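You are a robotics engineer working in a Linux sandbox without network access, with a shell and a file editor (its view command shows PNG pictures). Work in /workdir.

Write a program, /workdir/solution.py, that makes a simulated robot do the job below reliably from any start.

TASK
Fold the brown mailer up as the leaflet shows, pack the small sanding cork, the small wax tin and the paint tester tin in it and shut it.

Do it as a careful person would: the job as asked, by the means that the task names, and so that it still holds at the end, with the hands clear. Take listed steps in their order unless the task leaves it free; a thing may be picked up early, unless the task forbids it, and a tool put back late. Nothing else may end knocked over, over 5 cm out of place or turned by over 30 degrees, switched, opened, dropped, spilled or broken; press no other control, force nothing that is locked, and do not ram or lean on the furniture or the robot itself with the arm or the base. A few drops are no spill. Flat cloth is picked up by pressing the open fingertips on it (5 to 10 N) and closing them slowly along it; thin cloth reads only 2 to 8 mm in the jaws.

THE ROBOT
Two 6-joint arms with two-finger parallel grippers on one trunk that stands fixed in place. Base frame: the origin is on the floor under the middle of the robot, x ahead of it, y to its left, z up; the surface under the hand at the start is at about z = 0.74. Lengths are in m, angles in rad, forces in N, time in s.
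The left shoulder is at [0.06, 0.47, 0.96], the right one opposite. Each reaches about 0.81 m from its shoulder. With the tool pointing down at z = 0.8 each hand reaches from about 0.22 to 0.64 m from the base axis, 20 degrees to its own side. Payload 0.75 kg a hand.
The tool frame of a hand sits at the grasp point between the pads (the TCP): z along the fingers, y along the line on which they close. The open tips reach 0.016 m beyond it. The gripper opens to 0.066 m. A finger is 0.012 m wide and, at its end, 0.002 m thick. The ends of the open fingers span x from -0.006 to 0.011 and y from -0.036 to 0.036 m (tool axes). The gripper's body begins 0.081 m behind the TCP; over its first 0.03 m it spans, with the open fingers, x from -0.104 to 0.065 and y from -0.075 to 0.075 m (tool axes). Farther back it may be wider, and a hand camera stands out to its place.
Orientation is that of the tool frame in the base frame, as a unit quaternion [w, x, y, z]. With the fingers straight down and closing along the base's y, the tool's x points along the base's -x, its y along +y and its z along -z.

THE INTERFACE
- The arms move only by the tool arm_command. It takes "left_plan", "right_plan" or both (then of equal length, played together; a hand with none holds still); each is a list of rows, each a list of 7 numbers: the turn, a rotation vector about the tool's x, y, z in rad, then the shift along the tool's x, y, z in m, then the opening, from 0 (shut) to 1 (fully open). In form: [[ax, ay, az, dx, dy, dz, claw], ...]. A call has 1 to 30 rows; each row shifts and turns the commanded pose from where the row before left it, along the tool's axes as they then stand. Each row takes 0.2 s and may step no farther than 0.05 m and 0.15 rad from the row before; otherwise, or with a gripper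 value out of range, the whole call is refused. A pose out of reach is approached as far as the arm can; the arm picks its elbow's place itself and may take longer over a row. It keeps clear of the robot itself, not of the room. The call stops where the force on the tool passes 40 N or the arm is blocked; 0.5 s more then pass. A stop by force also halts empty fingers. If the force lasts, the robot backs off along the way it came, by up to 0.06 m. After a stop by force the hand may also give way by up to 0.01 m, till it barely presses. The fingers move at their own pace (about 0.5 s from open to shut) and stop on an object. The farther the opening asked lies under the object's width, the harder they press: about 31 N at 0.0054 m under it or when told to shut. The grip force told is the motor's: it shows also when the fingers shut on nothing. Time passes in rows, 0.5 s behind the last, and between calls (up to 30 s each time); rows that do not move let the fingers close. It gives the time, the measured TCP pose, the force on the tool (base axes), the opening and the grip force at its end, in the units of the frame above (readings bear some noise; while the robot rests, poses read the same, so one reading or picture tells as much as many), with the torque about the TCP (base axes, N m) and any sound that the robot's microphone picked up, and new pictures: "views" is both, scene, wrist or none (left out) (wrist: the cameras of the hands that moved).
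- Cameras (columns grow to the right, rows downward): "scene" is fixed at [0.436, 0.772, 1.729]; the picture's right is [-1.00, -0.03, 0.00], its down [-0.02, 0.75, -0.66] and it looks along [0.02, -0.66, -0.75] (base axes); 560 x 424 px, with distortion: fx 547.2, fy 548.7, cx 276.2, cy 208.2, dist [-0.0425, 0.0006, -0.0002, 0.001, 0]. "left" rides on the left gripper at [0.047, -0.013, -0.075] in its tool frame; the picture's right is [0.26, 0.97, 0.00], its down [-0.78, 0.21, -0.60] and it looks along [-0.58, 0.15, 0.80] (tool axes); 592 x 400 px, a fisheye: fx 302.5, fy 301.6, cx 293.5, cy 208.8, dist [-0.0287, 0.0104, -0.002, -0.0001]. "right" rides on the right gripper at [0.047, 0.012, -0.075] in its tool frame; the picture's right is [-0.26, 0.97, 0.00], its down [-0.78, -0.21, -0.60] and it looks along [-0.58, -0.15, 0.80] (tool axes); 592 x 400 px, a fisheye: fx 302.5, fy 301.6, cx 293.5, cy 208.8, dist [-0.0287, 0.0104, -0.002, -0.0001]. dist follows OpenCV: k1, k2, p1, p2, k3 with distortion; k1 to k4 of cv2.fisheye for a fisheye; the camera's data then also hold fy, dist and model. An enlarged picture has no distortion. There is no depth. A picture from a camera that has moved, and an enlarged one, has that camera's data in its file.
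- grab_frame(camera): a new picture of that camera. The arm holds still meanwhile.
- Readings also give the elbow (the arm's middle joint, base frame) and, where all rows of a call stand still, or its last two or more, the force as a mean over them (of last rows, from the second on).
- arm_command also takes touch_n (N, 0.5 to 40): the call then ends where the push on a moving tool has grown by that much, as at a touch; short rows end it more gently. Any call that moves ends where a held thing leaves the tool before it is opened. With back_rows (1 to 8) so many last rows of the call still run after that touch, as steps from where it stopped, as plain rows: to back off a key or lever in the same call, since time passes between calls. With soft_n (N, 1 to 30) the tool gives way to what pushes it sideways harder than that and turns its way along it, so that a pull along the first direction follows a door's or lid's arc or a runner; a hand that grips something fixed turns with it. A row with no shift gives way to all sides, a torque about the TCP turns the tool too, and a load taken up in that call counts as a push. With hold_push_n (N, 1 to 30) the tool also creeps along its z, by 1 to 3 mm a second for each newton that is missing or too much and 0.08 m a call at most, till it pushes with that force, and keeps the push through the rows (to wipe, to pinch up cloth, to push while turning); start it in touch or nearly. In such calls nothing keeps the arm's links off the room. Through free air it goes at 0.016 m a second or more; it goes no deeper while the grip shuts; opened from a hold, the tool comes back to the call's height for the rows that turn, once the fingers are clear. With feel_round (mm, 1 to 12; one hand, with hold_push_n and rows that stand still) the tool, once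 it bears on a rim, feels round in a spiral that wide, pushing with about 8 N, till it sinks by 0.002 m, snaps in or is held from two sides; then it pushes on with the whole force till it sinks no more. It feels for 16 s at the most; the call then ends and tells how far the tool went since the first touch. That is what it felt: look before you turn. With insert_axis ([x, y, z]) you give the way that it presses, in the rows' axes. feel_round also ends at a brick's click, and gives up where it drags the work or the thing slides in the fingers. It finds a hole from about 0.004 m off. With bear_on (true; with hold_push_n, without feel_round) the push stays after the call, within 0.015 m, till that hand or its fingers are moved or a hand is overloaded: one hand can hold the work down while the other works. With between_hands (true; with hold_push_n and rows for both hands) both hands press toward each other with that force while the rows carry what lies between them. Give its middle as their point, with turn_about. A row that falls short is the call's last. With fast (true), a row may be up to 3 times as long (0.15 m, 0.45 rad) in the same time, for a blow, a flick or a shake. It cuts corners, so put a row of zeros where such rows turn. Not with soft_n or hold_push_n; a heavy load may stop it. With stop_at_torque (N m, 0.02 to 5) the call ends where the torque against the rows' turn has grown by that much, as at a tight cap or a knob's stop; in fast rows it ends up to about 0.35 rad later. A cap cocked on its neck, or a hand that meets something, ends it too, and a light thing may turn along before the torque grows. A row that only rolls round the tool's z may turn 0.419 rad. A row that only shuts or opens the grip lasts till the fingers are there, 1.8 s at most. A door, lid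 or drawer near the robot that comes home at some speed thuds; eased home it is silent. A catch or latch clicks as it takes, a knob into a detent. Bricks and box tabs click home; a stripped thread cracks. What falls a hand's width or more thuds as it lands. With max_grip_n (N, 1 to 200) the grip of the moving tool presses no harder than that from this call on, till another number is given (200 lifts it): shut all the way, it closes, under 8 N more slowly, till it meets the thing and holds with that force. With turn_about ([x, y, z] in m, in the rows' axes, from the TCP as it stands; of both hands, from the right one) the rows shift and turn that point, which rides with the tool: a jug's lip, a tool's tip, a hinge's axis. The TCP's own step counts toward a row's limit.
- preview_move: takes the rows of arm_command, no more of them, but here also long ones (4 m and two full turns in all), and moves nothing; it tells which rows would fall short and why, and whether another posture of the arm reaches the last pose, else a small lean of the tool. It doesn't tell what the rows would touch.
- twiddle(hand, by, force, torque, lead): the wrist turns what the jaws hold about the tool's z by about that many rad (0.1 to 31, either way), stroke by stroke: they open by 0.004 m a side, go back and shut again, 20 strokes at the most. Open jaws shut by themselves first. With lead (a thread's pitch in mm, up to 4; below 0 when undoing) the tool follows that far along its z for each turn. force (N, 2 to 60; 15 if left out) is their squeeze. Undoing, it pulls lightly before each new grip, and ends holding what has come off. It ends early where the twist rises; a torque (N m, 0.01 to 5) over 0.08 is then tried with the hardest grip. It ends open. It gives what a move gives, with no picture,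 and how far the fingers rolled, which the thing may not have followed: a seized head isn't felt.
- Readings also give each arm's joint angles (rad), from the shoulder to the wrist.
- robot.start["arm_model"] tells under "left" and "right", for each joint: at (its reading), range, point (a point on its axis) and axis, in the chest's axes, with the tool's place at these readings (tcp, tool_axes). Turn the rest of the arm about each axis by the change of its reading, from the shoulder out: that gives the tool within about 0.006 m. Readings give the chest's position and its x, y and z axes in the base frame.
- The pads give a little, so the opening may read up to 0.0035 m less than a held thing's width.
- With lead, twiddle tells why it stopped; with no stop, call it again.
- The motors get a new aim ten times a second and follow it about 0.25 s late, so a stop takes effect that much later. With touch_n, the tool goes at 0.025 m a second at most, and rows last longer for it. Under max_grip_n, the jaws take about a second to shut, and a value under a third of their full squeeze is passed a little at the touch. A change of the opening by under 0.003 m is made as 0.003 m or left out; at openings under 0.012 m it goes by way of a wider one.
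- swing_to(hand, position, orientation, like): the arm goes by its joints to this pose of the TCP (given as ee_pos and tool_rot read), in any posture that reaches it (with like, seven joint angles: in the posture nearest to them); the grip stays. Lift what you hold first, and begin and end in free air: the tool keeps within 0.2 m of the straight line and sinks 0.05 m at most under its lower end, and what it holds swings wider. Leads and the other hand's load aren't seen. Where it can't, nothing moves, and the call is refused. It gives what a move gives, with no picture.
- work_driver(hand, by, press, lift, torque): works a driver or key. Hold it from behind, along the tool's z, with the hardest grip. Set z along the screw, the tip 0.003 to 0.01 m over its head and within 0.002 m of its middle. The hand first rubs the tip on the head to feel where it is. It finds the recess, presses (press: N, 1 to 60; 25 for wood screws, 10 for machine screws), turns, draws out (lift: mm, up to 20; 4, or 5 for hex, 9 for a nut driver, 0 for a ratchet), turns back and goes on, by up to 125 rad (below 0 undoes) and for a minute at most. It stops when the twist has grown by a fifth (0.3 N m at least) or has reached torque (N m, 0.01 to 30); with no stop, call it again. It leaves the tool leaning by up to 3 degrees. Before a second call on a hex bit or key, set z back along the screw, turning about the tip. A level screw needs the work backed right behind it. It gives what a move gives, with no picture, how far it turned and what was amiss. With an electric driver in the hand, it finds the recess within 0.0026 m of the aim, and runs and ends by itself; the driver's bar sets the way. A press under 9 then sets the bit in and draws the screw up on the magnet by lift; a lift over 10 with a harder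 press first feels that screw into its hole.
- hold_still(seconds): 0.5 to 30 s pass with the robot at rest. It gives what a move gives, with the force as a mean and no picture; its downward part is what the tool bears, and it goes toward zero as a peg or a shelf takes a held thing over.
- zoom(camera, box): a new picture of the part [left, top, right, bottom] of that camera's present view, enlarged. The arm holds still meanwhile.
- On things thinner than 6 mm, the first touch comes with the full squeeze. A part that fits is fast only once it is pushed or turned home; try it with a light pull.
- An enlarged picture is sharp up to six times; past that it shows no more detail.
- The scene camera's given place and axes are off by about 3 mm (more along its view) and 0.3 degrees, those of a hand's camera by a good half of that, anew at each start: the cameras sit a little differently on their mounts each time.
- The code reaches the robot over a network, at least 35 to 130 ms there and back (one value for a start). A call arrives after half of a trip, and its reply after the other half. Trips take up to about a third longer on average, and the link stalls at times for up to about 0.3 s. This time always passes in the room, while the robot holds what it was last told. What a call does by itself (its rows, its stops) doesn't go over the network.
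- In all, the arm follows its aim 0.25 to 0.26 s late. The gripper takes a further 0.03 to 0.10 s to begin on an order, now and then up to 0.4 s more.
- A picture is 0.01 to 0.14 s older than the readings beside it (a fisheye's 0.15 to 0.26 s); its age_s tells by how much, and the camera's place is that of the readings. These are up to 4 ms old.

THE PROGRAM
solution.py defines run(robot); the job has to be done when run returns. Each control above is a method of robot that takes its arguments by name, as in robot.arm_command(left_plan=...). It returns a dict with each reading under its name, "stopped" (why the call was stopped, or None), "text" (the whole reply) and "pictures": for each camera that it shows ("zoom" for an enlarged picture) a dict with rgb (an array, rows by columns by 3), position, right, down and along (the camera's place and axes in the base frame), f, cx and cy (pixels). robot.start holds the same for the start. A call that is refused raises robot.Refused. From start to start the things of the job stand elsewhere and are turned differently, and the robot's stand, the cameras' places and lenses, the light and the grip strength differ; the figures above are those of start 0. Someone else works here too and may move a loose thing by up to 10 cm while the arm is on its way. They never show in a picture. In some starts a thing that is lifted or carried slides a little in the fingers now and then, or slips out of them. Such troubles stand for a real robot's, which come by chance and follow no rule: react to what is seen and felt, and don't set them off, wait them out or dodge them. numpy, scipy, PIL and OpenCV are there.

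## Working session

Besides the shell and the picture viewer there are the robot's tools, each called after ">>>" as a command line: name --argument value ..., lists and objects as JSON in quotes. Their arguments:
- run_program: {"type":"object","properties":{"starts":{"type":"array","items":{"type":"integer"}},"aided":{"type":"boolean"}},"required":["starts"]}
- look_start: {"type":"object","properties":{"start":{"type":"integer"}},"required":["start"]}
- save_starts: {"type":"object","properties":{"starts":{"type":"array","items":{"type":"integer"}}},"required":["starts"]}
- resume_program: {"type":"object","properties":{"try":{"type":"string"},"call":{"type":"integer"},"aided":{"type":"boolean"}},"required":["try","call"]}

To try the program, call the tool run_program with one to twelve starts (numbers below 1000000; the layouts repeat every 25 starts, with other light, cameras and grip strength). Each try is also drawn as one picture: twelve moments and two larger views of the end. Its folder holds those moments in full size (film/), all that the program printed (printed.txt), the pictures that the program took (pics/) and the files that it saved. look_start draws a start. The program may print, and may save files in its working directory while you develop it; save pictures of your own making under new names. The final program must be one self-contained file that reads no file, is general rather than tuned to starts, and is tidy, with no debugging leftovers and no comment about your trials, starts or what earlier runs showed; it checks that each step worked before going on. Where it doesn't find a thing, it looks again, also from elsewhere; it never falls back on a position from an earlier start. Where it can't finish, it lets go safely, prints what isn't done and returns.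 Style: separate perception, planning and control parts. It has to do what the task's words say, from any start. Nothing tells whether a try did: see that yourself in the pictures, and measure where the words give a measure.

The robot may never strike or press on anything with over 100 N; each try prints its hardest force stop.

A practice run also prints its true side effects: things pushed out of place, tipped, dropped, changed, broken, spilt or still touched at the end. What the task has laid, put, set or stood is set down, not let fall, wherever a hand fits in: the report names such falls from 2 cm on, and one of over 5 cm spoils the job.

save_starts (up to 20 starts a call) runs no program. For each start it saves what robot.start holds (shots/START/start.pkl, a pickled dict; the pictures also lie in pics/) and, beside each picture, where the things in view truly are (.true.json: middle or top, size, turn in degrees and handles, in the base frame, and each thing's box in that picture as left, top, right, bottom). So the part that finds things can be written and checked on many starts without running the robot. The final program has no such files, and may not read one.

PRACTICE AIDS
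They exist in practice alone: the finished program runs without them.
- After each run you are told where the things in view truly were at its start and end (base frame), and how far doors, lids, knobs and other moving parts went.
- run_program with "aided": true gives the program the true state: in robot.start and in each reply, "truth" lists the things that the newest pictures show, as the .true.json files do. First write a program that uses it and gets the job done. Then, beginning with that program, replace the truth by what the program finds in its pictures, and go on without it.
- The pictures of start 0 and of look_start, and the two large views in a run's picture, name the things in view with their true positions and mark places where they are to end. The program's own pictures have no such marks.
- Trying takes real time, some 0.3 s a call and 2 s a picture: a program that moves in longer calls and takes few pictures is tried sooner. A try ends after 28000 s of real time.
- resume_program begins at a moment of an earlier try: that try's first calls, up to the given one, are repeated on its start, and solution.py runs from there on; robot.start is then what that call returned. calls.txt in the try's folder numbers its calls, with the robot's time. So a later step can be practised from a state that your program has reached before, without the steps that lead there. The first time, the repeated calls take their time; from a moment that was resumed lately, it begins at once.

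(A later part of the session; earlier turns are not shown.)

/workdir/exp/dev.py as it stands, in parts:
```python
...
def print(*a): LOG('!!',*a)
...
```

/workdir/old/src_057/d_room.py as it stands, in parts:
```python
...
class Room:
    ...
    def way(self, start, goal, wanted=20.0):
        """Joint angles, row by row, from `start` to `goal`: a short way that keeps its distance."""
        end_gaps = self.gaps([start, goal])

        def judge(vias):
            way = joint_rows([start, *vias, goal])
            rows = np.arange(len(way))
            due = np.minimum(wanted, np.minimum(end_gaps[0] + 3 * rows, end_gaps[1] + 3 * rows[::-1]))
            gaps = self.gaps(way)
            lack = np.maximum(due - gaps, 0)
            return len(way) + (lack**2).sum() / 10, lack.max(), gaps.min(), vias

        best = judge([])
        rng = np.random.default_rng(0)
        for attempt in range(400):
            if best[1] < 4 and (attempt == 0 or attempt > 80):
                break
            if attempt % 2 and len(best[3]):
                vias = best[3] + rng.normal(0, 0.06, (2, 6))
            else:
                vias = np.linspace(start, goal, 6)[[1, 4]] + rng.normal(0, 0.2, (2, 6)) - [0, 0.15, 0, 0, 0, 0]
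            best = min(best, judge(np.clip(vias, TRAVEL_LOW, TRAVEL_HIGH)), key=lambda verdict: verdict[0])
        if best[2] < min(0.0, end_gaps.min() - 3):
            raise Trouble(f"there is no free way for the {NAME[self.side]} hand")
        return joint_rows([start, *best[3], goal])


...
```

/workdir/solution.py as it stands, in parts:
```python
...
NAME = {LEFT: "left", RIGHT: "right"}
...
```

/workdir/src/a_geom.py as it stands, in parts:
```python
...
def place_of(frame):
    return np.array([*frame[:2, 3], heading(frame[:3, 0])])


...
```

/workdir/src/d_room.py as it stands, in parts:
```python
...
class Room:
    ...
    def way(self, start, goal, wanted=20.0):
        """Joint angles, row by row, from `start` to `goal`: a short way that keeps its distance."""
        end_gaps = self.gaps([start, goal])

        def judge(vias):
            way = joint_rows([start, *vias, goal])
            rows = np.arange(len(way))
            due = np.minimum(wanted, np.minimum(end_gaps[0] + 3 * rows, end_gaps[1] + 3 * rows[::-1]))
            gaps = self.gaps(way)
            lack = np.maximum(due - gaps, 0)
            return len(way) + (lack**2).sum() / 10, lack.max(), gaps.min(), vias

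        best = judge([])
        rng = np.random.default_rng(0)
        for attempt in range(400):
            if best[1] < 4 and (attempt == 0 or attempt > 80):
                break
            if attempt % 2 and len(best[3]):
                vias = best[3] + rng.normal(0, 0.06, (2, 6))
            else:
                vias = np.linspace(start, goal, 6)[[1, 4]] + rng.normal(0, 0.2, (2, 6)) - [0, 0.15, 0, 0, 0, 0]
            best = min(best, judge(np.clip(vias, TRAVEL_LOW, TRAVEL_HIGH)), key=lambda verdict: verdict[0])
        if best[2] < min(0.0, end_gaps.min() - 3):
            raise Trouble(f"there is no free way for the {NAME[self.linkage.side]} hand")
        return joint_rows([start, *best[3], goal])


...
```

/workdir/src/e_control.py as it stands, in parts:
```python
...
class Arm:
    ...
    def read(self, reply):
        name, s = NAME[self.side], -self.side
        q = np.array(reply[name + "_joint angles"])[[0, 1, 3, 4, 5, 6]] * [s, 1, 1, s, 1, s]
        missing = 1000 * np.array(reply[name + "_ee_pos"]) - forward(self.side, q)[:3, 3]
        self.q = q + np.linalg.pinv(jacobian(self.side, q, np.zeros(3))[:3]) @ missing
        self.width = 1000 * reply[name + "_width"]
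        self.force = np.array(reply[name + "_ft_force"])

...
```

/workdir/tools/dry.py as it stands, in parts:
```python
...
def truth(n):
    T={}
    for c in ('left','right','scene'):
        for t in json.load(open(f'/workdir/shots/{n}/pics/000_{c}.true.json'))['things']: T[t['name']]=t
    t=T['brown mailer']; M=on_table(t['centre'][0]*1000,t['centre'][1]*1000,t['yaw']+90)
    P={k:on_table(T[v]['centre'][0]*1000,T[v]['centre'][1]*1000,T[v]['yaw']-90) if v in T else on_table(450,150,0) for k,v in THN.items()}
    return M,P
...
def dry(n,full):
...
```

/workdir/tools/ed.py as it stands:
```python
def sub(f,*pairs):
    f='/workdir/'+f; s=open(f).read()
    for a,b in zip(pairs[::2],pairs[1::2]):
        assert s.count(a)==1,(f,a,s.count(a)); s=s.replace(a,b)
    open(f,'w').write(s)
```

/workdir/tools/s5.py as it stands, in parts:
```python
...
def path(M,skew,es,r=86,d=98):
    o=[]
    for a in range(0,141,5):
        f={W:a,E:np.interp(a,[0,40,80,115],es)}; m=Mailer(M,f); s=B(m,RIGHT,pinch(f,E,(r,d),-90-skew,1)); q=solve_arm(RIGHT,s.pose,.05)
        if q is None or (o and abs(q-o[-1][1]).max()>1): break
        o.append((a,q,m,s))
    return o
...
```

```bash
cd /workdir && cat src/c_percept.py
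```

```text
# ======================================================================================
# Perception
# ======================================================================================


class View:
    """A picture with its camera, whose `frame` has the columns right, down, along and position.

    `white` is the table's colour in that camera. `arms` holds, for each side, the spheres that covered
    that arm. A hand's camera has its `side` and the arm's joint readings `q`.
    """

    def __init__(self, picture, frame=None, white=None, arms=None, side=None, q=None):
        self.arms, self.side, self.q = arms, side, q
        self.rgb = np.asarray(picture["rgb"])
        self.white = white if white is not None else table_colour(self.rgb)
        self.focal = np.array([picture["f"], picture.get("fy", picture["f"])])
        self.centre = np.array([picture["cx"], picture["cy"]])
        self.model, self.dist = picture.get("model"), picture.get("dist")
        self.frame = frame if frame is not None else self.reported_frame(picture)

    @staticmethod
    def reported_frame(picture):
        R = Rotation.from_matrix(np.stack([picture[k] for k in ("right", "down", "along")], 1)).as_matrix()
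        return pose(R, 1000 * np.asarray(picture["position"]))

    def project(self, points, frame=None):
        x, y, z = np.moveaxis(apply(inverse(self.frame if frame is None else frame), points), -1, 0)
        if self.model == "fisheye":
            r = np.hypot(x, y) + 1e-9
            angle = np.minimum(np.arctan2(r, z), 1.6)
            scale = angle * np.polyval([*self.dist[::-1], 1], angle**2) / r
            x, y = x * scale, y * scale
        else:
            x, y = x / np.maximum(z, 1), y / np.maximum(z, 1)
            if self.dist is not None:
                k1, k2, p1, p2, k3 = self.dist
                r2 = np.minimum(x * x + y * y, 2)
                gain = 1 + k1 * r2 + k2 * r2**2 + k3 * r2**3
                x, y = (x * gain + 2 * p1 * x * y + p2 * (r2 + 2 * x * x),
                        y * gain + p1 * (r2 + 2 * y * y) + 2 * p2 * x * y)
        return np.stack([x, y], -1) * self.focal + self.centre

    def shows(self, pixels, margin=3):
        return np.all((pixels > margin) & (pixels < np.array(self.rgb.shape[1::-1]) - 1 - margin), axis=-1)

    def behind_robot(self, points):
        eye, (stand_x, _, stand_z) = self.frame[:3, 3], apply(*STAND)
        under_stand = eye[0] + (points[..., 0] - eye[0]) * (stand_z - eye[2]) / (points[..., 2] - eye[2]) < stand_x
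        centres, radii = np.vstack(list(self.arms.values())) - eye, np.tile(ARM_RADII, 2)
        along = unit(points - eye) @ centres.T
        between = (along > radii + 10) & (along < np.linalg.norm(points - eye, axis=-1)[..., None])
        return np.any(between & ((centres**2).sum(1) - along**2 < radii**2), axis=-1) | (under_stand & (points[..., 2] < stand_z))

    @cached_property
    def colours(self):
        return cv2.GaussianBlur((self.rgb * (self.white.mean() / self.white)).astype(np.float32), (0, 0), 0.6)

    @cached_property
    def lit(self):
        """0 on the robot and on what else is dark, 1 elsewhere."""
        dark = cv2.morphologyEx((self.colours[..., 0] < 70).astype(np.uint8), cv2.MORPH_OPEN, np.ones((9, 9)))
        return 1.0 - cv2.dilate(dark, np.ones((5, 5)))

    @cached_property
    def hues(self):
        """The logarithms of red over blue and of red over green."""
        logs = np.log(cv2.GaussianBlur(self.colours, (0, 0), 0.8) + 8)
        return logs[..., 0] - logs[..., 2], logs[..., 0] - logs[..., 1]

    @cached_property
    def cardness(self):
        """1 on what has the colour of the card, -1 on what is pale, and 0 in the dark."""
        pale = self.colours[..., 0] > 0.55 * np.percentile(self.colours[::4, ::4, 0], 80)
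        return np.clip((self.hues[0] - 0.19) / 0.08, -1.0 * pale, 1) * self.lit

    @cached_property
    def contrasts(self):
        """Brownness and brightness, each as a share of that of the brightest card nearby."""
        red, _, blue = np.moveaxis(self.colours, -1, 0)
        light = cv2.GaussianBlur(cv2.dilate(red, np.ones((15, 15))), (0, 0), 5) + 20
        return (red - blue) / (0.3 * light), red / light


def table_colour(rgb):
    """The table is the least brown of the large, bright things in view."""
    colours = cv2.blur(rgb, (5, 5))[::4, ::4].reshape(-1, 3) + 1.0
    colours = colours[colours[:, 0] > 0.6 * np.percentile(colours[:, 0], 90)]
    brown = np.log(colours[:, 0] / colours[:, 2])
    return np.median(colours[brown < np.percentile(brown, 10) + 0.12], axis=0)


def sample(image, pixels):
    return map_coordinates(image, [pixels[..., 1], pixels[..., 0]], order=1, cval=0.0)


# ---- the mailer's edges in a picture


def _rims():
    """Points all round each panel as it lies flat: the panel's number, the place, the way out, and whether it is a crease."""
    rims = []
    for number, panel in enumerate(PANELS.values()):
        sense = np.sign(cv2.contourArea(panel.polygon.astype(np.float32), True))
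        corners = np.c_[panel.polygon, np.full(len(panel.polygon), CARD / 2)]
        for i, (a, b) in enumerate(zip(corners, np.roll(corners, -1, axis=0))):
            count = int(np.linalg.norm(b - a) / 4.5)
            rims += [(number, a + (k + 0.5) / count * (b - a), sense * np.cross(unit(b - a), EZ), i in panel.creased)
                     for k in range(count)]
    return [np.array(column) for column in zip(*rims)]


RIM_PANEL, RIM_PLACE, RIM_OUT, RIM_CREASED = _rims()
PANEL_BOUNDS = [ConvexHull(panel.polygon).equations for panel in PANELS.values()]


class Edges:
    """The rim points that a camera should see as edges. `placements` has a row of panel poses for each case.

    Only the panels in `hiding`, as they stand in the first case, are taken to hide or back an edge.
    """

    def __init__(self, view, camera, placements, rims=slice(None), hiding=range(len(PANELS))):
        case, rim = (grid.ravel() for grid in np.meshgrid(np.arange(len(placements)), np.arange(len(RIM_PANEL))[rims]))
        T, eye = placements[case, RIM_PANEL[rim]], camera[:3, 3]
        middle = np.einsum("nij,nj->ni", T[:, :3, :3], RIM_PLACE[rim]) + T[:, :3, 3]
        out, up = np.einsum("nij,nj->ni", T[:, :3, :3], RIM_OUT[rim]), T[:, :3, 2]
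        sight = unit(eye - middle)
        facing, facing_cut = (sight * up).sum(1), (sight * out).sum(1)
        face = np.sign(facing)
        points = middle + CARD / 2 * face[:, None] * up
        pixels = view.project(points, camera)
        across = unit(view.project(points + 0.1 * np.cross(out, up), camera) - pixels) @ [[0, 1], [-1, 0]]
        across *= np.sign(((view.project(points + 0.1 * out, camera) - pixels) * across).sum(1))[:, None]
        cut = ((view.project(2 * middle - points, camera) - pixels) * across).sum(1).clip(0) * ~RIM_CREASED[rim]
        near, far = (np.min([ray_hits(placements[0, k], PANEL_BOUNDS[k], eye, middle + beyond * out) for k in hiding], axis=0)
                     for beyond in (1.5, 4.5))
        backed = np.isfinite(np.minimum(near, far))
        seen = view.shows(pixels) & (near > 0.999) & (sample(view.lit, pixels) > 0.9) & (np.abs(facing) > -0.15 * facing_cut)
        seen &= ~RIM_CREASED[rim] | (~backed & (facing < -0.15))
        seen[seen] = ~view.behind_robot(apply(view.frame @ inverse(camera), points[seen]))
        self.view = view
        self.case, self.rim, self.pixels, self.across, self.cut, self.backed = (
            column[seen] for column in (case, rim, pixels, across, cut, backed))
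        self.length = np.hypot(facing, facing_cut)[seen]
        self.plain = ~self.backed | (self.cut > 1)  # the others show only where the light falls differently
        self.flat = RIM_PLACE[self.rim] + CARD / 2 * face[seen, None] * EZ

    def response(self, shifts):
        """For each edge and each shift across it, how much the picture looks like the end of a face there.

        The card's brown ends there, and where the cut is turned toward the camera, it shows as a dark line.
        """
        brownness, brightness = self.view.contrasts

        def drop(image, beyond):
            inside, outside = (sample(image, self.pixels[:, None] + (shifts + beyond + d)[..., None] * self.across[:, None])
                               for d in (-1.3, 1.3))
            return inside - outside

        step = drop(brownness, 0)
        line = drop(brightness, 0) - drop(brightness, self.cut[:, None])
        return np.where(self.backed[:, None], np.abs(step), step) + line

    def find(self, reach):
        """How far across each edge the picture has it, within `reach` pixels, and whether it has it at all."""
        shifts = np.linspace(-reach, reach, 49)
        response = self.response(shifts)
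        best = (response * (1 - 0.02 * np.abs(shifts).clip(3, 25))).argmax(1)
        strong = response[np.arange(len(best)), best] > np.where(self.backed, 0.15, 0.25)
        return shifts[best], strong & (np.abs(shifts[best]) < reach)

    def moved(self, camera, placements):
        """How far across themselves the edges move when the camera and the panels stand like this."""
        T = placements[RIM_PANEL[self.rim]]
        points = np.einsum("nij,nj->ni", T[:, :3, :3], self.flat) + T[:, :3, 3]
        return ((self.view.project(points, camera) - self.pixels) * self.across).sum(1)


def ray_hits(placement, bounds, eye, points):
    """At which multiple of the way from the eye to each point a panel is met; infinite where it is not."""
    eye, points = apply(inverse(placement), eye), apply(inverse(placement), points)
    share = (CARD / 2 - eye[2]) / (points[:, 2] - eye[2] + 1e-9)
    met = eye[:2] + share[:, None] * (points - eye)[:, :2]
    return np.where((share > 0) & np.all(met @ bounds[:, :2].T + bounds[:, 2] < 0, axis=1), share, np.inf)


def settle(views, stage, x, spreads, reaches):
    """Adjusts the numbers `x`, believed to lie within `spreads` of zero, till the edges lie on those in the views.

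    `stage(x)` gives a camera pose and the panels' poses for each view.
    """
    x = np.array(x, float) / spreads
    for reach in reaches:
        edges = [Edges(view, camera, placements[None]) for view, (camera, placements) in zip(views, stage(x * spreads))]
        shifts, found = (np.concatenate(column) for column in zip(*(e.find(reach) for e in edges)))
        slopes = np.array([np.concatenate([e.moved(*setting) for e, setting in zip(edges, stage((x + dx) * spreads))])
                           for dx in 1e-3 * np.eye(len(x))]).T / 1e-3
        change = np.zeros(len(x))
        for scale in np.array([1, 0.5, 0.3, 0.2, 0.2]) * reach:
            weighted = slopes.T * found / (1 + ((shifts - slopes @ change) / scale) ** 2) / max(1.5, reach / 2) ** 2
            change = np.linalg.solve(weighted @ slopes + np.eye(len(x)), weighted @ shifts - x)
        x += change
    return x * spreads


def agreement(views, cameras, mailer):
    """For each panel, how many edge points should be seen in the views, and how many of them are."""
    counts = np.zeros((2, len(PANELS)))
    for view, camera in zip(views, cameras):
        edges = Edges(view, camera, mailer.placements()[None])
        found = edges.find(2.5)[1]
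        for count, which in zip(counts, (found | edges.plain, found)):
            np.add.at(count, RIM_PANEL[edges.rim[which]], 1)
    return counts


# ---- finding the mailer


ALL_PLACES = np.mgrid[180:640:23, -420:260:23, -180:180:12].reshape(3, -1).T


def rough_frame(views, mailer, anywhere):
    """The frame in which the mailer best covers what looks like card: near where it is thought to be, or anywhere."""
    T = Mailer(np.eye(4), mailer.folds).placements()[RIM_PANEL]
    thought = place_of(mailer.frame)

    def card_at(places, every, beyond):
        points = np.einsum("nij,nj->ni", T[:, :3, :3], RIM_PLACE + beyond * RIM_OUT) + T[:, :3, 3]
        (x, y, yaw), (u, v, z) = np.moveaxis(places[..., None], -2, 0), points[::every].T
        world = np.stack([x + u * cosd(yaw) - v * sind(yaw), y + u * sind(yaw) + v * cosd(yaw), TABLE_Z + z + 0 * x], -1)
        return np.array([sample(view.cardness, view.project(world)) for view in views])

    def cover(places, every, slack):
        inside, outside = card_at(places, every, -slack), card_at(places, every, slack)
        scores = np.minimum(inside, 2 * inside) + 3 * inside.clip(0) * (-outside).clip(0)
        return scores.mean((0, -1)) - np.abs(wrap(places[..., 2] - thought[2])) / 9000

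    places = thought[None]
    if anywhere:
        places = np.vstack([places, ALL_PLACES[np.argsort(-cover(ALL_PLACES, 17, 14))[:20]]])
    for step in (12, 12, 6, 6, 3, 3, 1.5):
        around = places[:, None] + step * np.array(list(product((0, -1, 1), (0, -1, 1), (0, -0.4, 0.4))))
        scores = cover(around, 5, max(step * 0.7, 3))
        places = around[np.arange(len(places)), scores.argmax(1)]
    return on_table(*places[scores.max(1).argmax()])


def search_fold(views, mailer, name):
    """The angle of a crease at which the panels that it carries show the most edges."""
    carried = [k for k, other in enumerate(PANELS) if hangs_on(other, name)]
    others = [k for k in range(len(PANELS)) if k not in carried]
    rims = np.flatnonzero(np.isin(RIM_PANEL, carried) & ~RIM_CREASED)
    angles = np.arange(-24, 140, 1.0 if len(carried) > 3 else 2.0)
    placements = np.array([mailer.folded({name: angle}).placements() for angle in angles])
    every = 1 + len(rims) // 90
    scores = -np.abs(angles - mailer.folds[name]) / 15
    for view in views:
        edges = Edges(view, view.frame, placements, rims[::every], others)
        taken = Edges(view, view.frame, placements[:1], ~np.isin(RIM_PANEL, carried) & ~RIM_CREASED, others).pixels
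        new = cdist(edges.pixels, taken).min(1, initial=9) > 4
        strength = edges.response(np.arange(-2.0, 3.0)).max(1) / np.where(edges.backed, 0.12, 0.25)
        evidence = np.clip(strength - 1, np.where(edges.plain, -1, -0.2), np.where(new, 1, 0.2))
        scores += every * np.bincount(edges.case, evidence * edges.length, len(angles))
    return angles[scores.argmax()] if scores.max() > 4 else mailer.folds[name]


def refine_mailer(views, mailer, loose):
    """The mailer that fits the edges best, near the one given; and for each panel its `agreement` with them."""
    folds = [12.0 if name in loose else 4.0 for name in PANELS]
    spreads = np.r_[10, 10, 0.7, 0.01, 0.01, 0.1, folds, np.tile(np.repeat([0.4, 0.002], 3), len(views))]

    def unpack(x):
        place, folds, errors = np.split(x, [6, 6 + len(PANELS)])
        return (Mailer(mailer.frame @ nudge(place), {name: mailer.folds[name] + d for name, d in zip(PANELS, folds)}),
                [view.frame @ nudge(error) for view, error in zip(views, errors.reshape(-1, 6))])

    def stage(x):
        fitted, cameras = unpack(x)
        return zip(cameras, [fitted.placements()] * len(views))

    fitted, cameras = unpack(settle(views, stage, 0 * spreads, spreads, (10, 6, 4, 3)))
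    return fitted, agreement(views, cameras, fitted)


def fit_mailer(views, expected, loose):
    """The mailer as the views show it, or None.

    The creases named in `loose` may be far from what is expected; the first of them has to be in sight.
    """
    for anywhere in (False, True):
        mailer = Mailer(rough_frame(views, expected, anywhere), expected.folds)
        mailer, (due, seen) = refine_mailer(views, mailer, loose)
        for doubtful in (loose, ()):
            before = mailer
            for name, lacking in zip(PANELS, due - 1.6 * seen):
                if name != "floor" and (name in doubtful or lacking > 3):
                    mailer = mailer.folded({name: search_fold(views, mailer, name)})
            if mailer is not before:
                mailer, (due, seen) = refine_mailer(views, mailer, loose)
        in_doubt = any(seen[[hangs_on(other, name) for other in PANELS]].sum() < 8 for name in loose[:1])
        if seen.sum() > max(0.7 * due.sum(), 60) and not in_doubt:
            return Mailer(on_table(*place_of(mailer.frame)), mailer.folds)
    return None


# ---- calibration


def sight_blank(view, frame):
    """The camera pose, in the frame of the flat blank, from which it looks as in this view; or None."""
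    blank, camera = Mailer(np.eye(4)), inverse(frame) @ view.frame
    rims = np.flatnonzero(~RIM_CREASED)[::3]
    inside, outside = (RIM_PLACE[rims] + d * RIM_OUT[rims] for d in (-5, 5))

    def cover(camera):
        return (sample(view.cardness, view.project(inside, camera)) - sample(view.cardness, view.project(outside, camera))).sum()

    if view.side is None:
        camera = inverse(rough_frame([view], Mailer(frame), False)) @ view.frame
    else:
        camera = max((camera @ nudge([0, 0, 0, *turns]) for turns in product(np.arange(-4, 5) * 0.04, repeat=3)), key=cover)
    spreads = np.repeat([15.0, 0.06], 3)
    camera = camera @ nudge(settle([view], lambda x: [(camera @ nudge(x), blank.placements())], np.zeros(6), spreads,
                                   (24, 24, 16, 10, 6, 4, 3)))
    due, seen = agreement([view], [camera], blank).sum(1)
    return camera if seen > max(0.65 * due, 80) else None


def find_blank(views):
    """The frame of the flat blank, as well as uncalibrated cameras tell it; or None."""
    for view in sorted(views, key=lambda view: view.side is not None):
        frame = rough_frame([view], Mailer(BENCH), True)
        if sight_blank(view, frame) is not None:
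            return frame
    return None


class Calibration(NamedTuple):
    arms: dict
    scene: np.ndarray

    def camera(self, side, q):
        return self.scene if side is None else self.arms[side].tool(q) @ self.arms[side].mount


class Calibrator:
    """Works out how the arms and cameras truly stand from views of the flat blank."""

    ARM_SPREADS = np.array([[1.5, 1.5, 3, 0.003, 0.003, 0.003],  # the camera on the hand
                            [0.004, 0.008, 0.006, 0.05, 0.05, 0.05],  # the joints
                            [7, 4, 1, 0.005, 0.005, 0.015]])  # the base
    SCENE_SPREADS = np.array([3, 3, 6, 0.006, 0.006, 0.006])
    BLANK_SPREADS = np.array([30, 30, 0.01, 1e-4, 1e-4, 0.2])
    SIGHTING_NOISE = np.repeat([0.2, 0.001], 3)

    def __init__(self, reported):
        self.reported, self.frames, self.sightings = reported, [], []

    def _calibration(self, x):
        arms = {}
        for (side, arm), (mount, offsets, base) in zip(self.reported.arms.items(), x[:36].reshape(2, 3, 6)):
            at_shoulder = pose(p=shoulder(side))
            arms[side] = Linkage(side, arm.mount @ nudge(mount), offsets, at_shoulder @ nudge(base) @ inverse(at_shoulder))
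        return Calibration(arms, self.reported.scene @ nudge(x[36:42]))

    def _add(self, view, frame):
        camera, flat = sight_blank(view, frame), Mailer(np.eye(4)).placements()
        if camera is not None:
            edges = Edges(view, camera, flat[None])
            slopes = np.array([edges.moved(camera @ nudge(dx), flat) for dx in 1e-4 * np.eye(6)])[:, edges.find(2.5)[1]] / 1e-4
            weight = np.linalg.cholesky(np.linalg.inv(np.linalg.inv(slopes @ slopes.T) + np.diag(self.SIGHTING_NOISE**2))).T
            self.sightings.append((view.side, view.q, len(self.frames) - 1, inverse(camera), weight))

    def refined(self, views, frame):
        """The calibration that fits these views, with the blank at about `frame`, and all earlier ones."""
        self.frames.append(frame)
        for view in views:
            self._add(view, frame)
        spreads = np.concatenate([*self.ARM_SPREADS, *self.ARM_SPREADS, self.SCENE_SPREADS] + [self.BLANK_SPREADS] * len(self.frames))

        def misfits(x):
            calibration = self._calibration(x)
            blanks = [inverse(frame @ nudge(error)) for frame, error in zip(self.frames, x[42:].reshape(-1, 6))]
            return np.array([weight @ as_nudge(seen @ blanks[k] @ calibration.camera(side, q))
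                             for side, q, k, seen, weight in self.sightings]).reshape(-1, 6)

        x, trust = 0 * spreads, 1.0
        for tolerance in (30, 10, 6, 6):
            x = least_squares(lambda x: np.r_[x / spreads, (trust * misfits(x)).ravel()], x, x_scale=spreads, max_nfev=6).x
            trust = 1 / np.hypot(1, np.linalg.norm(misfits(x), axis=1, keepdims=True) / tolerance)
        return self._calibration(x)


# ---- finding the things


def table_grid(low, high, step, height):
    x, y = np.mgrid[low[0]:high[0]:step, low[1]:high[1]:step]
    return np.stack([x, y, np.full(x.shape, TABLE_Z + height)], -1)


def edge_field(images, least, blur):
    """Two maps that tell which way edges run; they fade where the slope is under `least`."""
    dx, dy = np.gradient(np.asarray(images, np.float32), axis=(1, 2))
    xx, xy, yy = (cv2.GaussianBlur(term.sum(0), (0, 0), blur) for term in (dx * dx, dx * dy, dy * dy))
    return np.array([xx - yy, 2 * xy]) / (xx + yy + least**2)


def match_top(thing, view, grid, yaws, least_slope):
    """The place on a grid at which a thing's top fits the view best; and how well its outline and its colour do."""
    pixels, step = view.project(grid), grid[1, 0, 0] - grid[0, 0, 0]
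    to_eye = view.frame[:3, 3] - grid
    usable = view.shows(pixels) & (to_eye[..., 2] / (to_eye**2).sum(-1) * view.focal[0] > 0.5)
    brown, red = (sample(hue, pixels) for hue in view.hues)
    colour = usable.astype(np.float32)
    for value, (low, high) in ((brown, thing.brownness), (red - 0.35 * brown, thing.redness)):
        colour *= (low < value) & (value < high)
    edges = edge_field([np.log(sample(c, pixels) + 30) for c in np.moveaxis(view.colours, -1, 0)], least_slope * step, 0.8) * usable
    across = np.arange(-(44 // step), 44 // step + 1) * step
    x, y = np.meshgrid(across, across, indexing="ij")
    matches = []
    for yaw in [0] if thing.is_round else yaws:
        beyond = np.hypot(x, y) - thing.radius if thing.is_round else np.maximum(
            np.abs(x * cosd(yaw) + y * sind(yaw)) - thing.length / 2, np.abs(y * cosd(yaw) - x * sind(yaw)) - thing.width / 2)
        top = np.clip(0.5 - beyond / step / 2, 0, 1)
        rim = edge_field([top], 2.0, 0.1)
        outline = sum(cv2.filter2D(e, -1, r) for e, r in zip(edges, rim)) / np.hypot(*rim).sum()
        filling = cv2.filter2D(colour, -1, top / top.sum())
        best = np.unravel_index((outline * (0.3 + filling)).argmax(), outline.shape)
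        matches.append((on_table(*grid[best][:2], yaw), outline[best], filling[best]))
    return max(matches, key=lambda match: match[1] * (0.3 + match[2]))


def find_thing(thing, view):
    rough = place_of(match_top(thing, view, table_grid((190, -450), (720, 680), 2.0, thing.height + 1), range(0, 180, 10), 0.04)[0])
    grid = table_grid(rough[:2] - 50, rough[:2] + 50, 0.8, thing.height + 1)
    place, outline, filling = match_top(thing, view, grid, rough[2] + np.arange(-8, 9, 2), 0.05)
    return place if outline > 0.55 and filling > 0.35 else None


def bare_spots(view, spots):
    """Those of the spots round which nothing is seen to lie on the table."""
    around = table_grid((-48, -48), (49, 49), 4.0, -TABLE_Z)
    bare = []
    for spot in spots:
        points = apply(spot, around)
        pixels = view.project(points)
        slope = np.hypot(*np.gradient(np.log(sample(view.colours[..., 2], pixels) + 30)))
        seen = view.shows(pixels, 12) & ~view.behind_robot(points) & (np.linalg.norm(around, axis=-1) < 50)
        if np.sum((slope > 0.2) & (cv2.erode(seen.astype(np.uint8), np.ones((5, 5))) > 0)) < 8:
            bare.append(spot)
    return bare
```

```bash
cd /workdir && cat exp/dev.py exp/full.py tools/dry.py tools/dryclear.py tools/rec.py tools/ed.py
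```

```text
# ---- development helpers (never in the final program)
import pickle,os,time
T0=time.time()
np.set_printoptions(precision=1,suppress=True,linewidth=200)
class Spy:
    def __init__(s,robot,n0=0): s.r=robot; s.start=robot.start; s.Refused=robot.Refused; s.n=n0; s.last=robot.start; s.th={}; s.t=0; s._t(robot.start)
    def _t(s,r):
        s.t=int(r.get('t') or s.t)
        for t in r.get('truth',[]): s.th[t['name'].replace('brown mailer ','')]=dict(t,n=s.n)
    def __getattr__(s,k):
        def f(**kw):
            s.n+=1; r=getattr(s.r,k)(**kw); s.last=r; s._t(r)
            ex={a:b for a,b in r.items() if a not in('text','t','truth','pictures','stops so far') and not a.startswith(('stopped ','left_','right_','chest','left joints','right joints')) and b}
            if ex: LOG('  call',s.n,str(ex)[:190])
            return r
        return f
    def ang(s,*names):
        return ' '.join(f"{n}={s.th[n]['now']:.0f}{'' if s.th[n]['n']==s.n else '?'}" for n in (names or [k for k,v in s.th.items() if abs(v.get('now',0))>1]) if n in s.th)
    def box(s):
        t=s.th['brown mailer']; b=np.r_[np.array(t['centre'])*1000,t['yaw'],t['tilt']]
        if abs(b-s.__dict__.get('_b',0)).max()<1.5: return ''
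        s._b=b; return 'box %d %d %d yaw %d tilt %d'%tuple(b)
def LOG(*a):
    with open('log.txt','a') as f: f.write(' '.join(map(str,a))+'\n')
_half=[(-101.5,0),(-104.5,7.4),(-112,10.5),(-112,85),(-109.2,85),(-108.2,109.3),(-93.7,133.7),(-61,133.7),(-57,129.7),(-55,129.7),(-55,146.2),(-51,146.2),(-48,207.7),(-39,207.7),(-37,210.7),(-20,210.7),(-18,207.7),(18,207.7),(20,210.7),(37,210.7),(39,207.7),(48,207.7),(51,146.2),(55,146.2),(55,129.7),(57,129.7),(61,133.7),(93.7,133.7),(108.2,109.3),(109.2,85),(112,85),(112,77),(114,77),(116,87.3),(122.3,97.3),(130.7,107),(143,116.7),(158,125.3),(191.7,125.3),(208.5,77),(216,77),(216,72.3),(246.7,72.3),(254.4,70.8),(260.8,66.4),(265.2,60),(266.7,52.3)]
def _outline():
    poly=np.array(_half+[(u,-v) for u,v in _half[:0:-1]]); P=[];N=[]
    for a,b in zip(poly,np.roll(poly,-1,0)):
        L=np.linalg.norm(b-a); n=int(L/4)
        if L>=9:
            for s in (np.arange(n)+.5)/n: P.append([*(a+(b-a)*s),CARD]); N.append(np.array([-(b-a)[1],(b-a)[0],0])/L)
    return np.array(P),np.array(N)
def match_flat(view,M):
    P,N=_outline(); T=np.cross(N,EZ)
    im=cv2.GaussianBlur(view.rgb.astype(np.float32),(0,0),0.7); s=im.sum(2); dm=im[...,0]-im[...,2]; ch=dm/(s+60)
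    ok=cv2.erode((cv2.GaussianBlur(s,(0,0),2)>230).astype(np.uint8),np.ones((7,7))).astype(np.float32)
    C0=inverse(M)@view.frame; x=np.zeros(6)
    for it,rng in enumerate([40,40,40,30,20,12,8,5,4,4]):
        C=C0@nudge(x); p=view.project(P,C); t=unit(view.project(P+T*.1,C)-p); n=np.c_[-t[:,1],t[:,0]]
        n*=np.sign(((view.project(P+N*.1,C)-p)*n).sum(1))[:,None]
        ds=np.arange(-rng,rng+.1,.25 if rng<10 else 1); q=p[:,None]+n[:,None]*ds[None,:,None]
        I=ch if rng>10 else dm/500
        g=(sample(I,q-n[:,None]*1.2)-sample(I,q+n[:,None]*1.2))*sample(ok,q)
        j=g.argmax(1); good=(g.max(1)>0.03)&(j>0)&(j<len(ds)-1); tg=p+n*ds[j][:,None]
        f=lambda x: np.r_[((view.project(P[good],C0@nudge(x))-tg[good])*n[good]).sum(1),x[:3]/(.3 if it<3 else 3 if it<6 else 100)]
        r=least_squares(f,x,loss='cauchy',f_scale=max(0.5,rng/8),x_scale=[1]*3+[.005]*3); x=r.x
    return P[good],tg[good],n[good],np.median(abs(r.fun))
TN={'front':'front wall','back':'back wall','lid':'lid','tuck':'tuck flap'}
for _s in SIDES:
    for _a,_b in (('front ear',)*2,('back ear',)*2,('outer','outer wall'),('top','wall top'),('inner','inner wall'),('wing','lid wing')): TN[_a,_s]=NAME[_s]+' '+_b
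def short(n): return n if isinstance(n,str) else ''.join(w[0] for w in n[0].split())+'LR'[n[1]<0]
def true_mailer(R):
    t=R.th['brown mailer']; return Mailer(on_table(t['centre'][0]*1000,t['centre'][1]*1000,t['yaw']+90),{k:R.th[v]['now'] for k,v in TN.items() if v in R.th})
def changes(R):
    old=R.__dict__.setdefault('_a',{}); o=[]
    for k,v in TN.items():
        if v in R.th and abs(R.th[v]['now']-old.get(k,0))>1: old[k]=R.th[v]['now']; o.append(f'{short(k)}={old[k]:.0f}')
    return ' '.join(o)+' '+R.box()
class _P(pickle.Pickler):
    def persistent_id(s,o):
        if isinstance(o,Spy): return 'robot'
        if isinstance(o,type) and globals().get(o.__name__) is o and o.__module__==Rig.__module__: return o.__name__
def save(job,name):
    R=job.rig.robot
    with open(f'ck_{name}.pkl','wb') as f: _P(f).dump((R.n,R.th,job))
    pass
def restore(robot):
    import base64,io
    R=Spy(robot)
    class U(pickle.Unpickler):
        def persistent_load(s,p): return R if p=='robot' else globals()[p]
    R.n,th,job=U(io.BytesIO(base64.b64decode(CK))).load(); R.th=th|R.th
    return job
SG=np.array([100,600,400,30,150,30.])
THN={CORK:'small sanding cork',WAX:'small wax tin',PAINT:'paint tester tin'}
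G={}
def true_place(R,th):
    t=R.th.get(THN[th])
    return t and shifted(on_table(t['centre'][0]*1000,t['centre'][1]*1000,t['yaw']-90),EZ*(t['foot_top_z'][0]*1000-740))
def record(kind,views,**k):
    R=G['R']; V=[]
    for v in views: V.append(dict(v.__dict__,rgb=cv2.imencode('.png',v.rgb)[1].tobytes())); [V[-1].pop(x) for x in list(V[-1]) if x not in('rgb','arms','side','q','focal','centre','model','dist','frame')]
    m=true_mailer(R); j=G['job']
    pickle.dump(dict(k,kind=kind,views=V,frame=m.frame,folds=m.folds,th=R.th,n=R.n,prior=j.mailer and (j.mailer.frame,j.mailer.folds),holds=j.holds,places={t.name:p for t,p in j.places.items()},cal=tuple(j.rig.calibration)),open(f'rec_{R.n:04d}_{kind}.pkl','wb'))
class TrueCalibrator:
    def __init__(s,c): s.c=c; s.obs=[]
    def refined(s,views,frame):
        record('cal',views); s.k=min(s.__dict__.get('k',-1)+1,1); M=true_mailer(G['R']).frame; c=s.c
        for v in views:
            if v.side is None: continue
            try: P,tg,n,e=match_flat(v,M)
            except Exception as ex: LOG(repr(ex)); continue
            v.rgb=None
            if e<.35 and len(P)>60: s.obs.append((v,(M,P,s.k),tg,n))
        sig=np.r_[np.tile([.03]*6+[1.]*3+[.003]*3,2),[.1,.1,.2]*2]
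        mk=lambda x: Calibration({sd:y[:6] for sd,y in zip(SIDES,x[:24].reshape(2,12))},{sd:c.mounts[sd]@nudge(y[6:]) for sd,y in zip(SIDES,x[:24].reshape(2,12))},c.scene)
        def res(x):
            k=mk(x); return np.concatenate([x/sig*4]+[((v.project(apply(P[0]@pose(turn(EZ,x[26+3*P[2]]),(*x[24+3*P[2]:][:2],0)),P[1]),k.camera(v.side,v.q))-tg)*n).sum(1) for v,P,tg,n in s.obs])
        x=least_squares(res,np.zeros(30),x_scale=sig,loss='soft_l1',f_scale=3).x
        r=least_squares(res,x,x_scale=sig,loss='cauchy'); LOG('calib',len(s.obs),r.x/sig,'%.2f'%np.median(abs(r.fun)))
        return mk(r.x)
def use_truth():
    def fb(views): record('blank',views); return true_mailer(G['R']).frame
    def fm(views,m,loose): record('fit',views,loose=loose); return true_mailer(G['R'])
    def ft(th,view,m,near): record('thing',[view]); return true_place(G['R'],th)
    def bs(view,spots): record('bare',[view],spots=spots); return spots
    globals().update(find_blank=fb,fit_mailer=fm,find_thing=ft,bare_spots=bs,Calibrator=TrueCalibrator)
def _hook():
    follow=Rig.follow
    def f(s,paths,*a,**k):
        try: follow(s,paths,*a,**k)
        finally:
            for side,steps in paths.items():
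                R=s.robot; A=s.arms[side]; F=G['job'].mailer.frame; Q=F[:3,:3].T*np.array([[1],[side],[1]]); ch=changes(R)
                if ch.strip() or np.linalg.norm(A.miss)>4: LOG('   ',R.n,NAME[side][0],(Q@(apply(steps[-1].pose,TIP)-F[:3,3])).round().astype(int),'m',(Q@A.miss).round().astype(int),'f',(Q@(A.push+np.linalg.lstsq(jacobian(side,A.q)[:3].T/SG[:,None],A.servo.STIFFNESS*(A.servo.aim-A.q)/SG,rcond=None)[0])).round().astype(int),'w%.0f'%A.width,ch)
    Rig.follow=f
    def wrap(name,ck):
        g=getattr(Job,name)
        def h(s,*a,**k):
            R=s.rig.robot
            if ck=='stage': s.stage=name
            if ck: save(s,'%04d'%R.n)
            LOG('#',R.n,name,*[getattr(x,'__name__',getattr(x,'name',x)) for x in a if not isinstance(x,np.ndarray)],'| t',R.t,'real',int(time.time()-T0),changes(R))
            return g(s,*a,**k)
        setattr(Job,name,h)
    for n in STAGES: wrap(n,'stage')
    for n in 'set_aside drag shift nip_ear raise_wall stand_wall_up turn_flap crimp_flap nip_side raise_side lock_side pack shut_lid'.split(): wrap(n,True)
    for n in ('let_go',): wrap(n,False)
    seek=Job.seek
    def sk(s,things,side):
        seek(s,things,side); R=s.rig.robot
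        for th in things:
            t=R.th.get(THN[th])
            if t: LOG('    seen',th.name,np.array(t['centre'])*1000,t['yaw'],t['tilt'],'in box',apply(inverse(true_mailer(R).frame),np.array(t['centre'])*1000).round() if s.stage=='pack_things' else '')
    Job.seek=sk
STAGES='survey make_room fold_walls fold_ears fold_sides pack_things shut'.split()
_hook()
def print(*a): LOG('!!',*a)
def dev_run(robot,until=None,before=None):
    import traceback
    if 'CK' in globals(): job=restore(robot)
    else: job=Job(Spy(robot)); job.stage='survey'; job.rig.scene.rgb=np.broadcast_to(np.zeros((),bool),job.rig.scene.rgb.shape[:2]+(0,))
    G.update(job=job,R=job.rig.robot)
    try:
        if before: before(job)
        for st in STAGES[STAGES.index(job.stage):]:
            getattr(job,st)()
            if st==until: break
        LOG('DONE',G['R'].n,G['R'].t,'real',int(time.time()-T0),changes(G['R'])); save(job,'%04d'%G['R'].n)
    except Exception: LOG('FAILED',G['R'].n,traceback.format_exc()[-700:])
def run(robot):
    use_truth(); dev_run(robot)
# kinematic dry run of the whole job: python3 tools/dry.py [full] starts...
import os; os.environ['OMP_NUM_THREADS']='1'; os.environ['OPENBLAS_NUM_THREADS']='1'
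import sys,pickle,json,time,traceback
exec(open('/workdir/tools/clear.py').read())
THN={CORK:'small sanding cork',WAX:'small wax tin',PAINT:'paint tester tin'}
def truth(n):
    T={}
    for c in ('left','right','scene'):
        for t in json.load(open(f'/workdir/shots/{n}/pics/000_{c}.true.json'))['things']: T[t['name']]=t
    t=T['brown mailer']; M=on_table(t['centre'][0]*1000,t['centre'][1]*1000,t['yaw']+90)
    P={k:on_table(T[v]['centre'][0]*1000,T[v]['centre'][1]*1000,T[v]['yaw']-90) if v in T else on_table(450,150,0) for k,v in THN.items()}
    return M,P
class Stop(Exception): pass
class Fake:
    Refused=ValueError
    def __init__(s,n): s.start=pickle.load(open(f'/workdir/shots/{n}/start.pkl','rb'))
class Calibrator:
    def __init__(s,c): s.c=c
    def refined(s,v,f): S['cal'].append(len(v)); return s.c
def _play(self,paths,free,carrying):
    j=S['job']; who=[f.name for f in traceback.extract_stack() if f.filename=='<string>' and f.name not in('<lambda>','achieve','fold','run','do','move','follow')]
    S['t']+=.5+.2*len(list(paths.values())[0])
    for side,steps in paths.items():
        a=self.arms[side]
        for st in steps:
            q0=a.q; a.command_for(st); a.q=a.servo.aim; a.width=st.opening
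            if a.q[4]<.22 or abs(a.q-q0).max()>.45 or solve_arm(side,st.pose,.04) is None: S['warn'].add(f"{'/'.join(who[-3:])}:{'LR'[side<0]}"+(' q5' if a.q[4]<.22 else ' jump' if abs(a.q-q0).max()>.45 else ' limit'))
            for th,p in S['P'].items():
                if st.opening<th.width and th not in S['held'] and np.linalg.norm(apply(st.pose,TIP)-p[:3,3])<14: S['held'][th]=(side,inverse(st.pose)@p)
                if S['held'].get(th,(0,))[0]==side:
                    if st.opening>th.width: del S['held'][th]; S['log'].append(f"{th.name[0]}{'LR'[side<0]}{np.degrees(np.arccos(-st.pose[2,2])):.0f}>{p[:2,3].round().astype(int)}")
                    else: S['P'][th]=st.pose@S['held'][th][1]; a.width=th.width
        if S['full'] and j.mailer: S['frames'].append(('/'.join(who[-3:]),j.mailer,side,steps,self.arms[-side].goal,dict(S['P'])))
    if who[-1]=='drag': S['log'].append(f'drag{len(paths)}')
    if who[-1]=='lock_side': self.clicks+=.3
Rig._play=_play; Rig.wait=lambda s,t:S.__setitem__('t',S['t']+t+.5); Rig.hand_view=Rig.scene_view=lambda *a:S.__setitem__('pics',S['pics']+1)
find_blank=lambda v:S['M']; fit_mailer=lambda v,m,l:m; find_thing=lambda t,*a:S['P'][t]
bare_spots=lambda v,spots:[s for s in spots if all(np.linalg.norm(s[:3,3]-p[:3,3])>75 for p in S['P'].values())]
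def dry(n,full):
    global S
    M,P=truth(n); S=dict(M=M,P=P,held={},t=0,pics=0,log=[],warn=set(),cal=[],full=full,frames=[]); t0=time.time()
    j=S['job']=Job(Fake(n))
    if not full:
        def stop(*a): raise Stop
        j.stand_wall_up=stop
    try: j.run()
    except Stop: pass
    except (Unfinished,Trouble) as e: print('FAIL',repr(e))
    print(n,'t%d'%S['t'],'pics',S['pics'],'cpu%d'%(time.time()-t0),S['cal'],*S['log'],*sorted(S['warn']),flush=True)
    return S
if __name__=='__main__':
    for n in sys.argv[1:]:
        if n!='full': dry(int(n),'full' in sys.argv)
__name__='x'
exec(open('/workdir/tools/dry.py').read())
S=dry(19,True); seen=set()
for who,m,side,steps,other,P in S['frames']:
    steps=steps[::2]+steps[-1:]
    w,Q=check('',[(m,{side:s,-side:other}) for s in steps],lim=3,quiet=True)
    L='LR'[side<0]
    free=any(k in who for k in('travel','pack','carry'))
    w={k:v for k,v in w.items() if ((k[0][0]==L and (free or k[1] in('plat','table') or k[0][1:4] not in('fin','tip'))) or k[1][0]=='R') and not ('lock' in who and 'inner' in k[1])}
    g=min(hand_gap(s,[thing_block(t,p) for t,p in P.items() if p[1,3]>300]) for s in steps) if 'carry' not in who and 'aside' not in who else 99
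    if (w or g<12) and (who,L,*w) not in seen: seen.add((who,L,*w)); print(who,L,'thinggap %.0f'%g if g<12 else '',', '.join(f'{a}/{b} {d:.0f}@{i}/{len(steps)}' for (a,b),(d,i) in sorted(w.items(),key=lambda t:t[1])[:3]))
import pickle,glob,sys,numpy as np,cv2
def load_src(upto='f'):
    g={}
    for f in sorted(glob.glob('/workdir/src/*.py')):
        if f.split('/')[-1][0]<=upto: exec(compile(open(f).read(),f,'exec'),g)
    return g
WH={}
def load(g,path):
    r=pickle.load(open(path,'rb')); V=[]
    for d in r['views']:
        v=g['View'].__new__(g['View']); v.__dict__.update(d); v.rgb=cv2.imdecode(np.frombuffer(d['rgb'],np.uint8),1); V.append(v)
    import os
    d=os.path.dirname(path)
    if not hasattr(V[0],'white'):
        if r['kind']=='blank': WH[d]={v.side:g['table_colour'](v.rgb) for v in V}
        if d not in WH: load(g,glob.glob(d+'/rec_*blank.pkl')[0])
        for v in V: v.white=WH[d][v.side]
    r['views']=V; r['path']=path; return r
def montage(ims,cols,w=592,h=400,out='/workdir/view/a.png'):
    ims=[cv2.resize(np.ascontiguousarray(i if i.ndim==3 else np.dstack([i]*3)),(w,h),interpolation=cv2.INTER_AREA) for i in ims]
    while len(ims)%cols: ims.append(np.zeros_like(ims[0]))
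    cv2.imwrite(out,np.vstack([np.hstack(ims[i:i+cols]) for i in range(0,len(ims),cols)])[...,::-1])
def overlay(g,v,mailer,camera=None,base=None):
    im=(v.rgb if base is None else base).copy(); e=g['Edges'](v,v.frame if camera is None else camera,mailer.placements()[None]); f=e.find(2.5)[1]
    for p,ok in zip(e.pixels,f): cv2.circle(im,(int(p[0]*4+.5),int(p[1]*4+.5)),4,(0,160,255) if ok else (255,0,0),-1,cv2.LINE_AA,2)
    return im
def sub(f,*pairs):
    f='/workdir/'+f; s=open(f).read()
    for a,b in zip(pairs[::2],pairs[1::2]):
        assert s.count(a)==1,(f,a,s.count(a)); s=s.replace(a,b)
    open(f,'w').write(s)
```

```bash
cd /workdir && sed -i 's/NAME\[self.side\]} hand")\n        return joint_rows/X/' src/d_room.py && python3 - <<'E'
import sys; sys.path.insert(0,'tools')
from ed import sub
sub('src/d_room.py','free way for the {NAME[self.side]}','free way for the {NAME[self.linkage.side]}')
E
cat > tools/d1.py <<'E'
__name__='x'
exec(open('/workdir/tools/dry.py').read())
for n in range(25):
    M,P=truth(n); print(n, place_of(M).round())
E
python3 tools/d1.py; cat tools/clear.py
```

```text
0 [ 346. -193.    5.]
1 [375. -88. -54.]
2 [ 301. -124.   25.]
3 [ 398. -101.  -26.]
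4 [ 493. -242.  -33.]
5 [327. -82. -11.]
6 [ 355. -141.  -10.]
7 [ 406. -163.  -11.]
8 [234. -98.   1.]
9 [ 330. -315.   23.]
10 [355. -33. -33.]
11 [ 326. -136.   18.]
12 [306. -81.   1.]
13 [ 339. -198.  -21.]
14 [ 382. -235.  -15.]
15 [259.  -7. -12.]
16 [372.   6. -33.]
17 [ 343. -159.   30.]
18 [ 391. -201.  -24.]
19 [297. -59.   0.]
20 [ 399. -178.  -38.]
21 [ 415. -153.  -85.]
22 [339. -79.  39.]
23 [ 448.  -99. -138.]
24 [ 424. -118.  -92.]
# offline clearance checker
import glob
exec(''.join(open(f).read() for f in sorted(glob.glob('/workdir/src/*.py'))))
from scipy.spatial import ConvexHull
import itertools
np.set_printoptions(precision=1,suppress=True,linewidth=200)
class Hull:
    def __init__(s,pts,d=6):
        pts=np.array(pts,float); h=ConvexHull(pts); s.eq=np.unique(np.round(h.equations,5),axis=0); P=[pts]
        for t in h.simplices:
            for a,b in ((0,1),(1,2),(0,2)):
                a,b=pts[t[a]],pts[t[b]]; P.append(np.linspace(a,b,int(np.linalg.norm(a-b)/d)+2))
        P=np.vstack(P); _,i=np.unique(np.round(P/(d*.6)),axis=0,return_index=True); s.P=np.vstack([pts,P[i]]); s.c=pts.mean(0); s.r=np.linalg.norm(pts-s.c,axis=1).max(); s.pts=pts; s.tri=h.simplices
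    def sd(s,P): return (P@s.eq[:,:3].T+s.eq[:,3]).max(1)
def box(x,y,z): return list(itertools.product(x,y,z))
_sec=[(16,(-2.5,8.5),(0,2)),(2.5,(-7,11),(.3,7)),(-32,(-21,18),(4,22.3)),(-55,(-28,28),(6.5,26)),(-77,(-28,28),(6.5,26))]
FING={j:[Hull(box(a[1],np.array(a[2])*j,[a[0]])+box(b[1],np.array(b[2])*j,[b[0]]),4) for a,b in zip(_sec,_sec[1:])] for j in (1,-1)}
BODY={s:dict(rail=Hull(box((-19,19),(-75,75),(-100,-77))),body=Hull(box((-30,30),(-33,33),(-225,-100)),10),d405=Hull(box((-115,-65),(-25,25),(-140,-96))),brk=Hull(box((-70,-19),(-10,10),(-125,-100))),cam=Hull(box((40,65),(-12.5*s-14,-12.5*s+14),(-92,-70))+box([19],(-8,8),(-100,-85)))) for s in SIDES}
FORE=Hull(box((-28,28),(-28,28),(-300,0)),14)
PH={n:Hull([(*p,z) for p in P.polygon for z in (0,CARD)],4) for n,P in PANELS.items()}
PLAT=Hull(box((0,180),(-600,600),(790,833)),15)
def hand_parts(side,step):
    T=step.pose; o=[(('tip' if i==0 else 'fing')+'+-'[j<0],h,T@pose(p=(0,j*step.opening/2,0))) for j in (1,-1) for i,h in enumerate(FING[j])]
    o+=[(n,h,T) for n,h in BODY[side].items()]
    q=solve_arm(side,T)
    if q is not None: o.append(('fore',FORE,pose(_rz(q[0])@_ry(q[1]+q[2]),apply(T,[0,0,-200]))))
    return o
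def nm(n): return n if isinstance(n,str) else n[0].replace(' ','_')+'LR'[n[1]<0]
def card_parts(m): return [(nm(n),PH[n],m.frame@m.placement(n)) for n in PANELS]
def dist(A,B,lim):
    out={}
    for na,ha,Ta in A:
        for nb,hb,Tb in B:
            T=inverse(Tb)@Ta
            if hb.sd(apply(T,ha.c)[None])[0]-ha.r>lim: continue
            d=hb.sd(apply(T,ha.P)).min()
            if d>lim: continue
            d2=ha.sd(apply(inverse(T),hb.P)).min(); d=min(d,d2) if min(d,d2)<0 else max(d,d2)
            if d<lim: out[na,nb]=min(d,out.get((na,nb),99))
    return out
def check(title,frames,lim=8,skip=(),quiet=False):
    "frames: list of (mailer,{side:step in base frame})"
    worst={}; Q={s:[] for s in SIDES}
    def put(k,d,i):
        if d<worst.get(k,(99,))[0]: worst[k]=(d,i)
    for i,(m,st) in enumerate(frames):
        C=card_parts(m); H={s:hand_parts(s,t) for s,t in st.items()}
        for s in H:
            L='LR'[s<0]; q=solve_arm(s,st[s].pose)
            if q is None: put((L,'UNREACH'),-99,i)
            else: Q[s].append(np.r_[np.linalg.norm(apply(st[s].pose,[0,0,-200])-shoulder(s)),np.degrees(q[3:])])
            for (a,b),d in dist(H[s],C,lim).items():
                if not (a.startswith('tip') and b in skip): put((L+a,b),d,i)
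            for (a,b),d in dist(H[s],[('plat',PLAT,np.eye(4))],25).items(): put((L+a,b),d-15,i)
            for n,h,T in H[s]:
                z=apply(T,h.pts)[:,2].min()-TABLE_Z
                if z<lim and not n.startswith('tip'): put((L+n,'table'),z,i)
        if len(H)==2:
            for (a,b),d in dist(H[LEFT],H[RIGHT],lim+10).items(): put(('L'+a,'R'+b),d-10,i)
    if not quiet:
        print('##',title,*[f"| {'LR'[s<0]} reach {np.max(q,0)[0]:.0f} q345 {np.min(q,0)[1:].round()}..{np.max(q,0)[1:].round()}" for s,q in Q.items() if q])
        print('   ',', '.join(f'{a}/{b} {d:.0f}@{i}' for (a,b),(d,i) in sorted(worst.items(),key=lambda t:t[1])[:12]))
    return worst,Q
```

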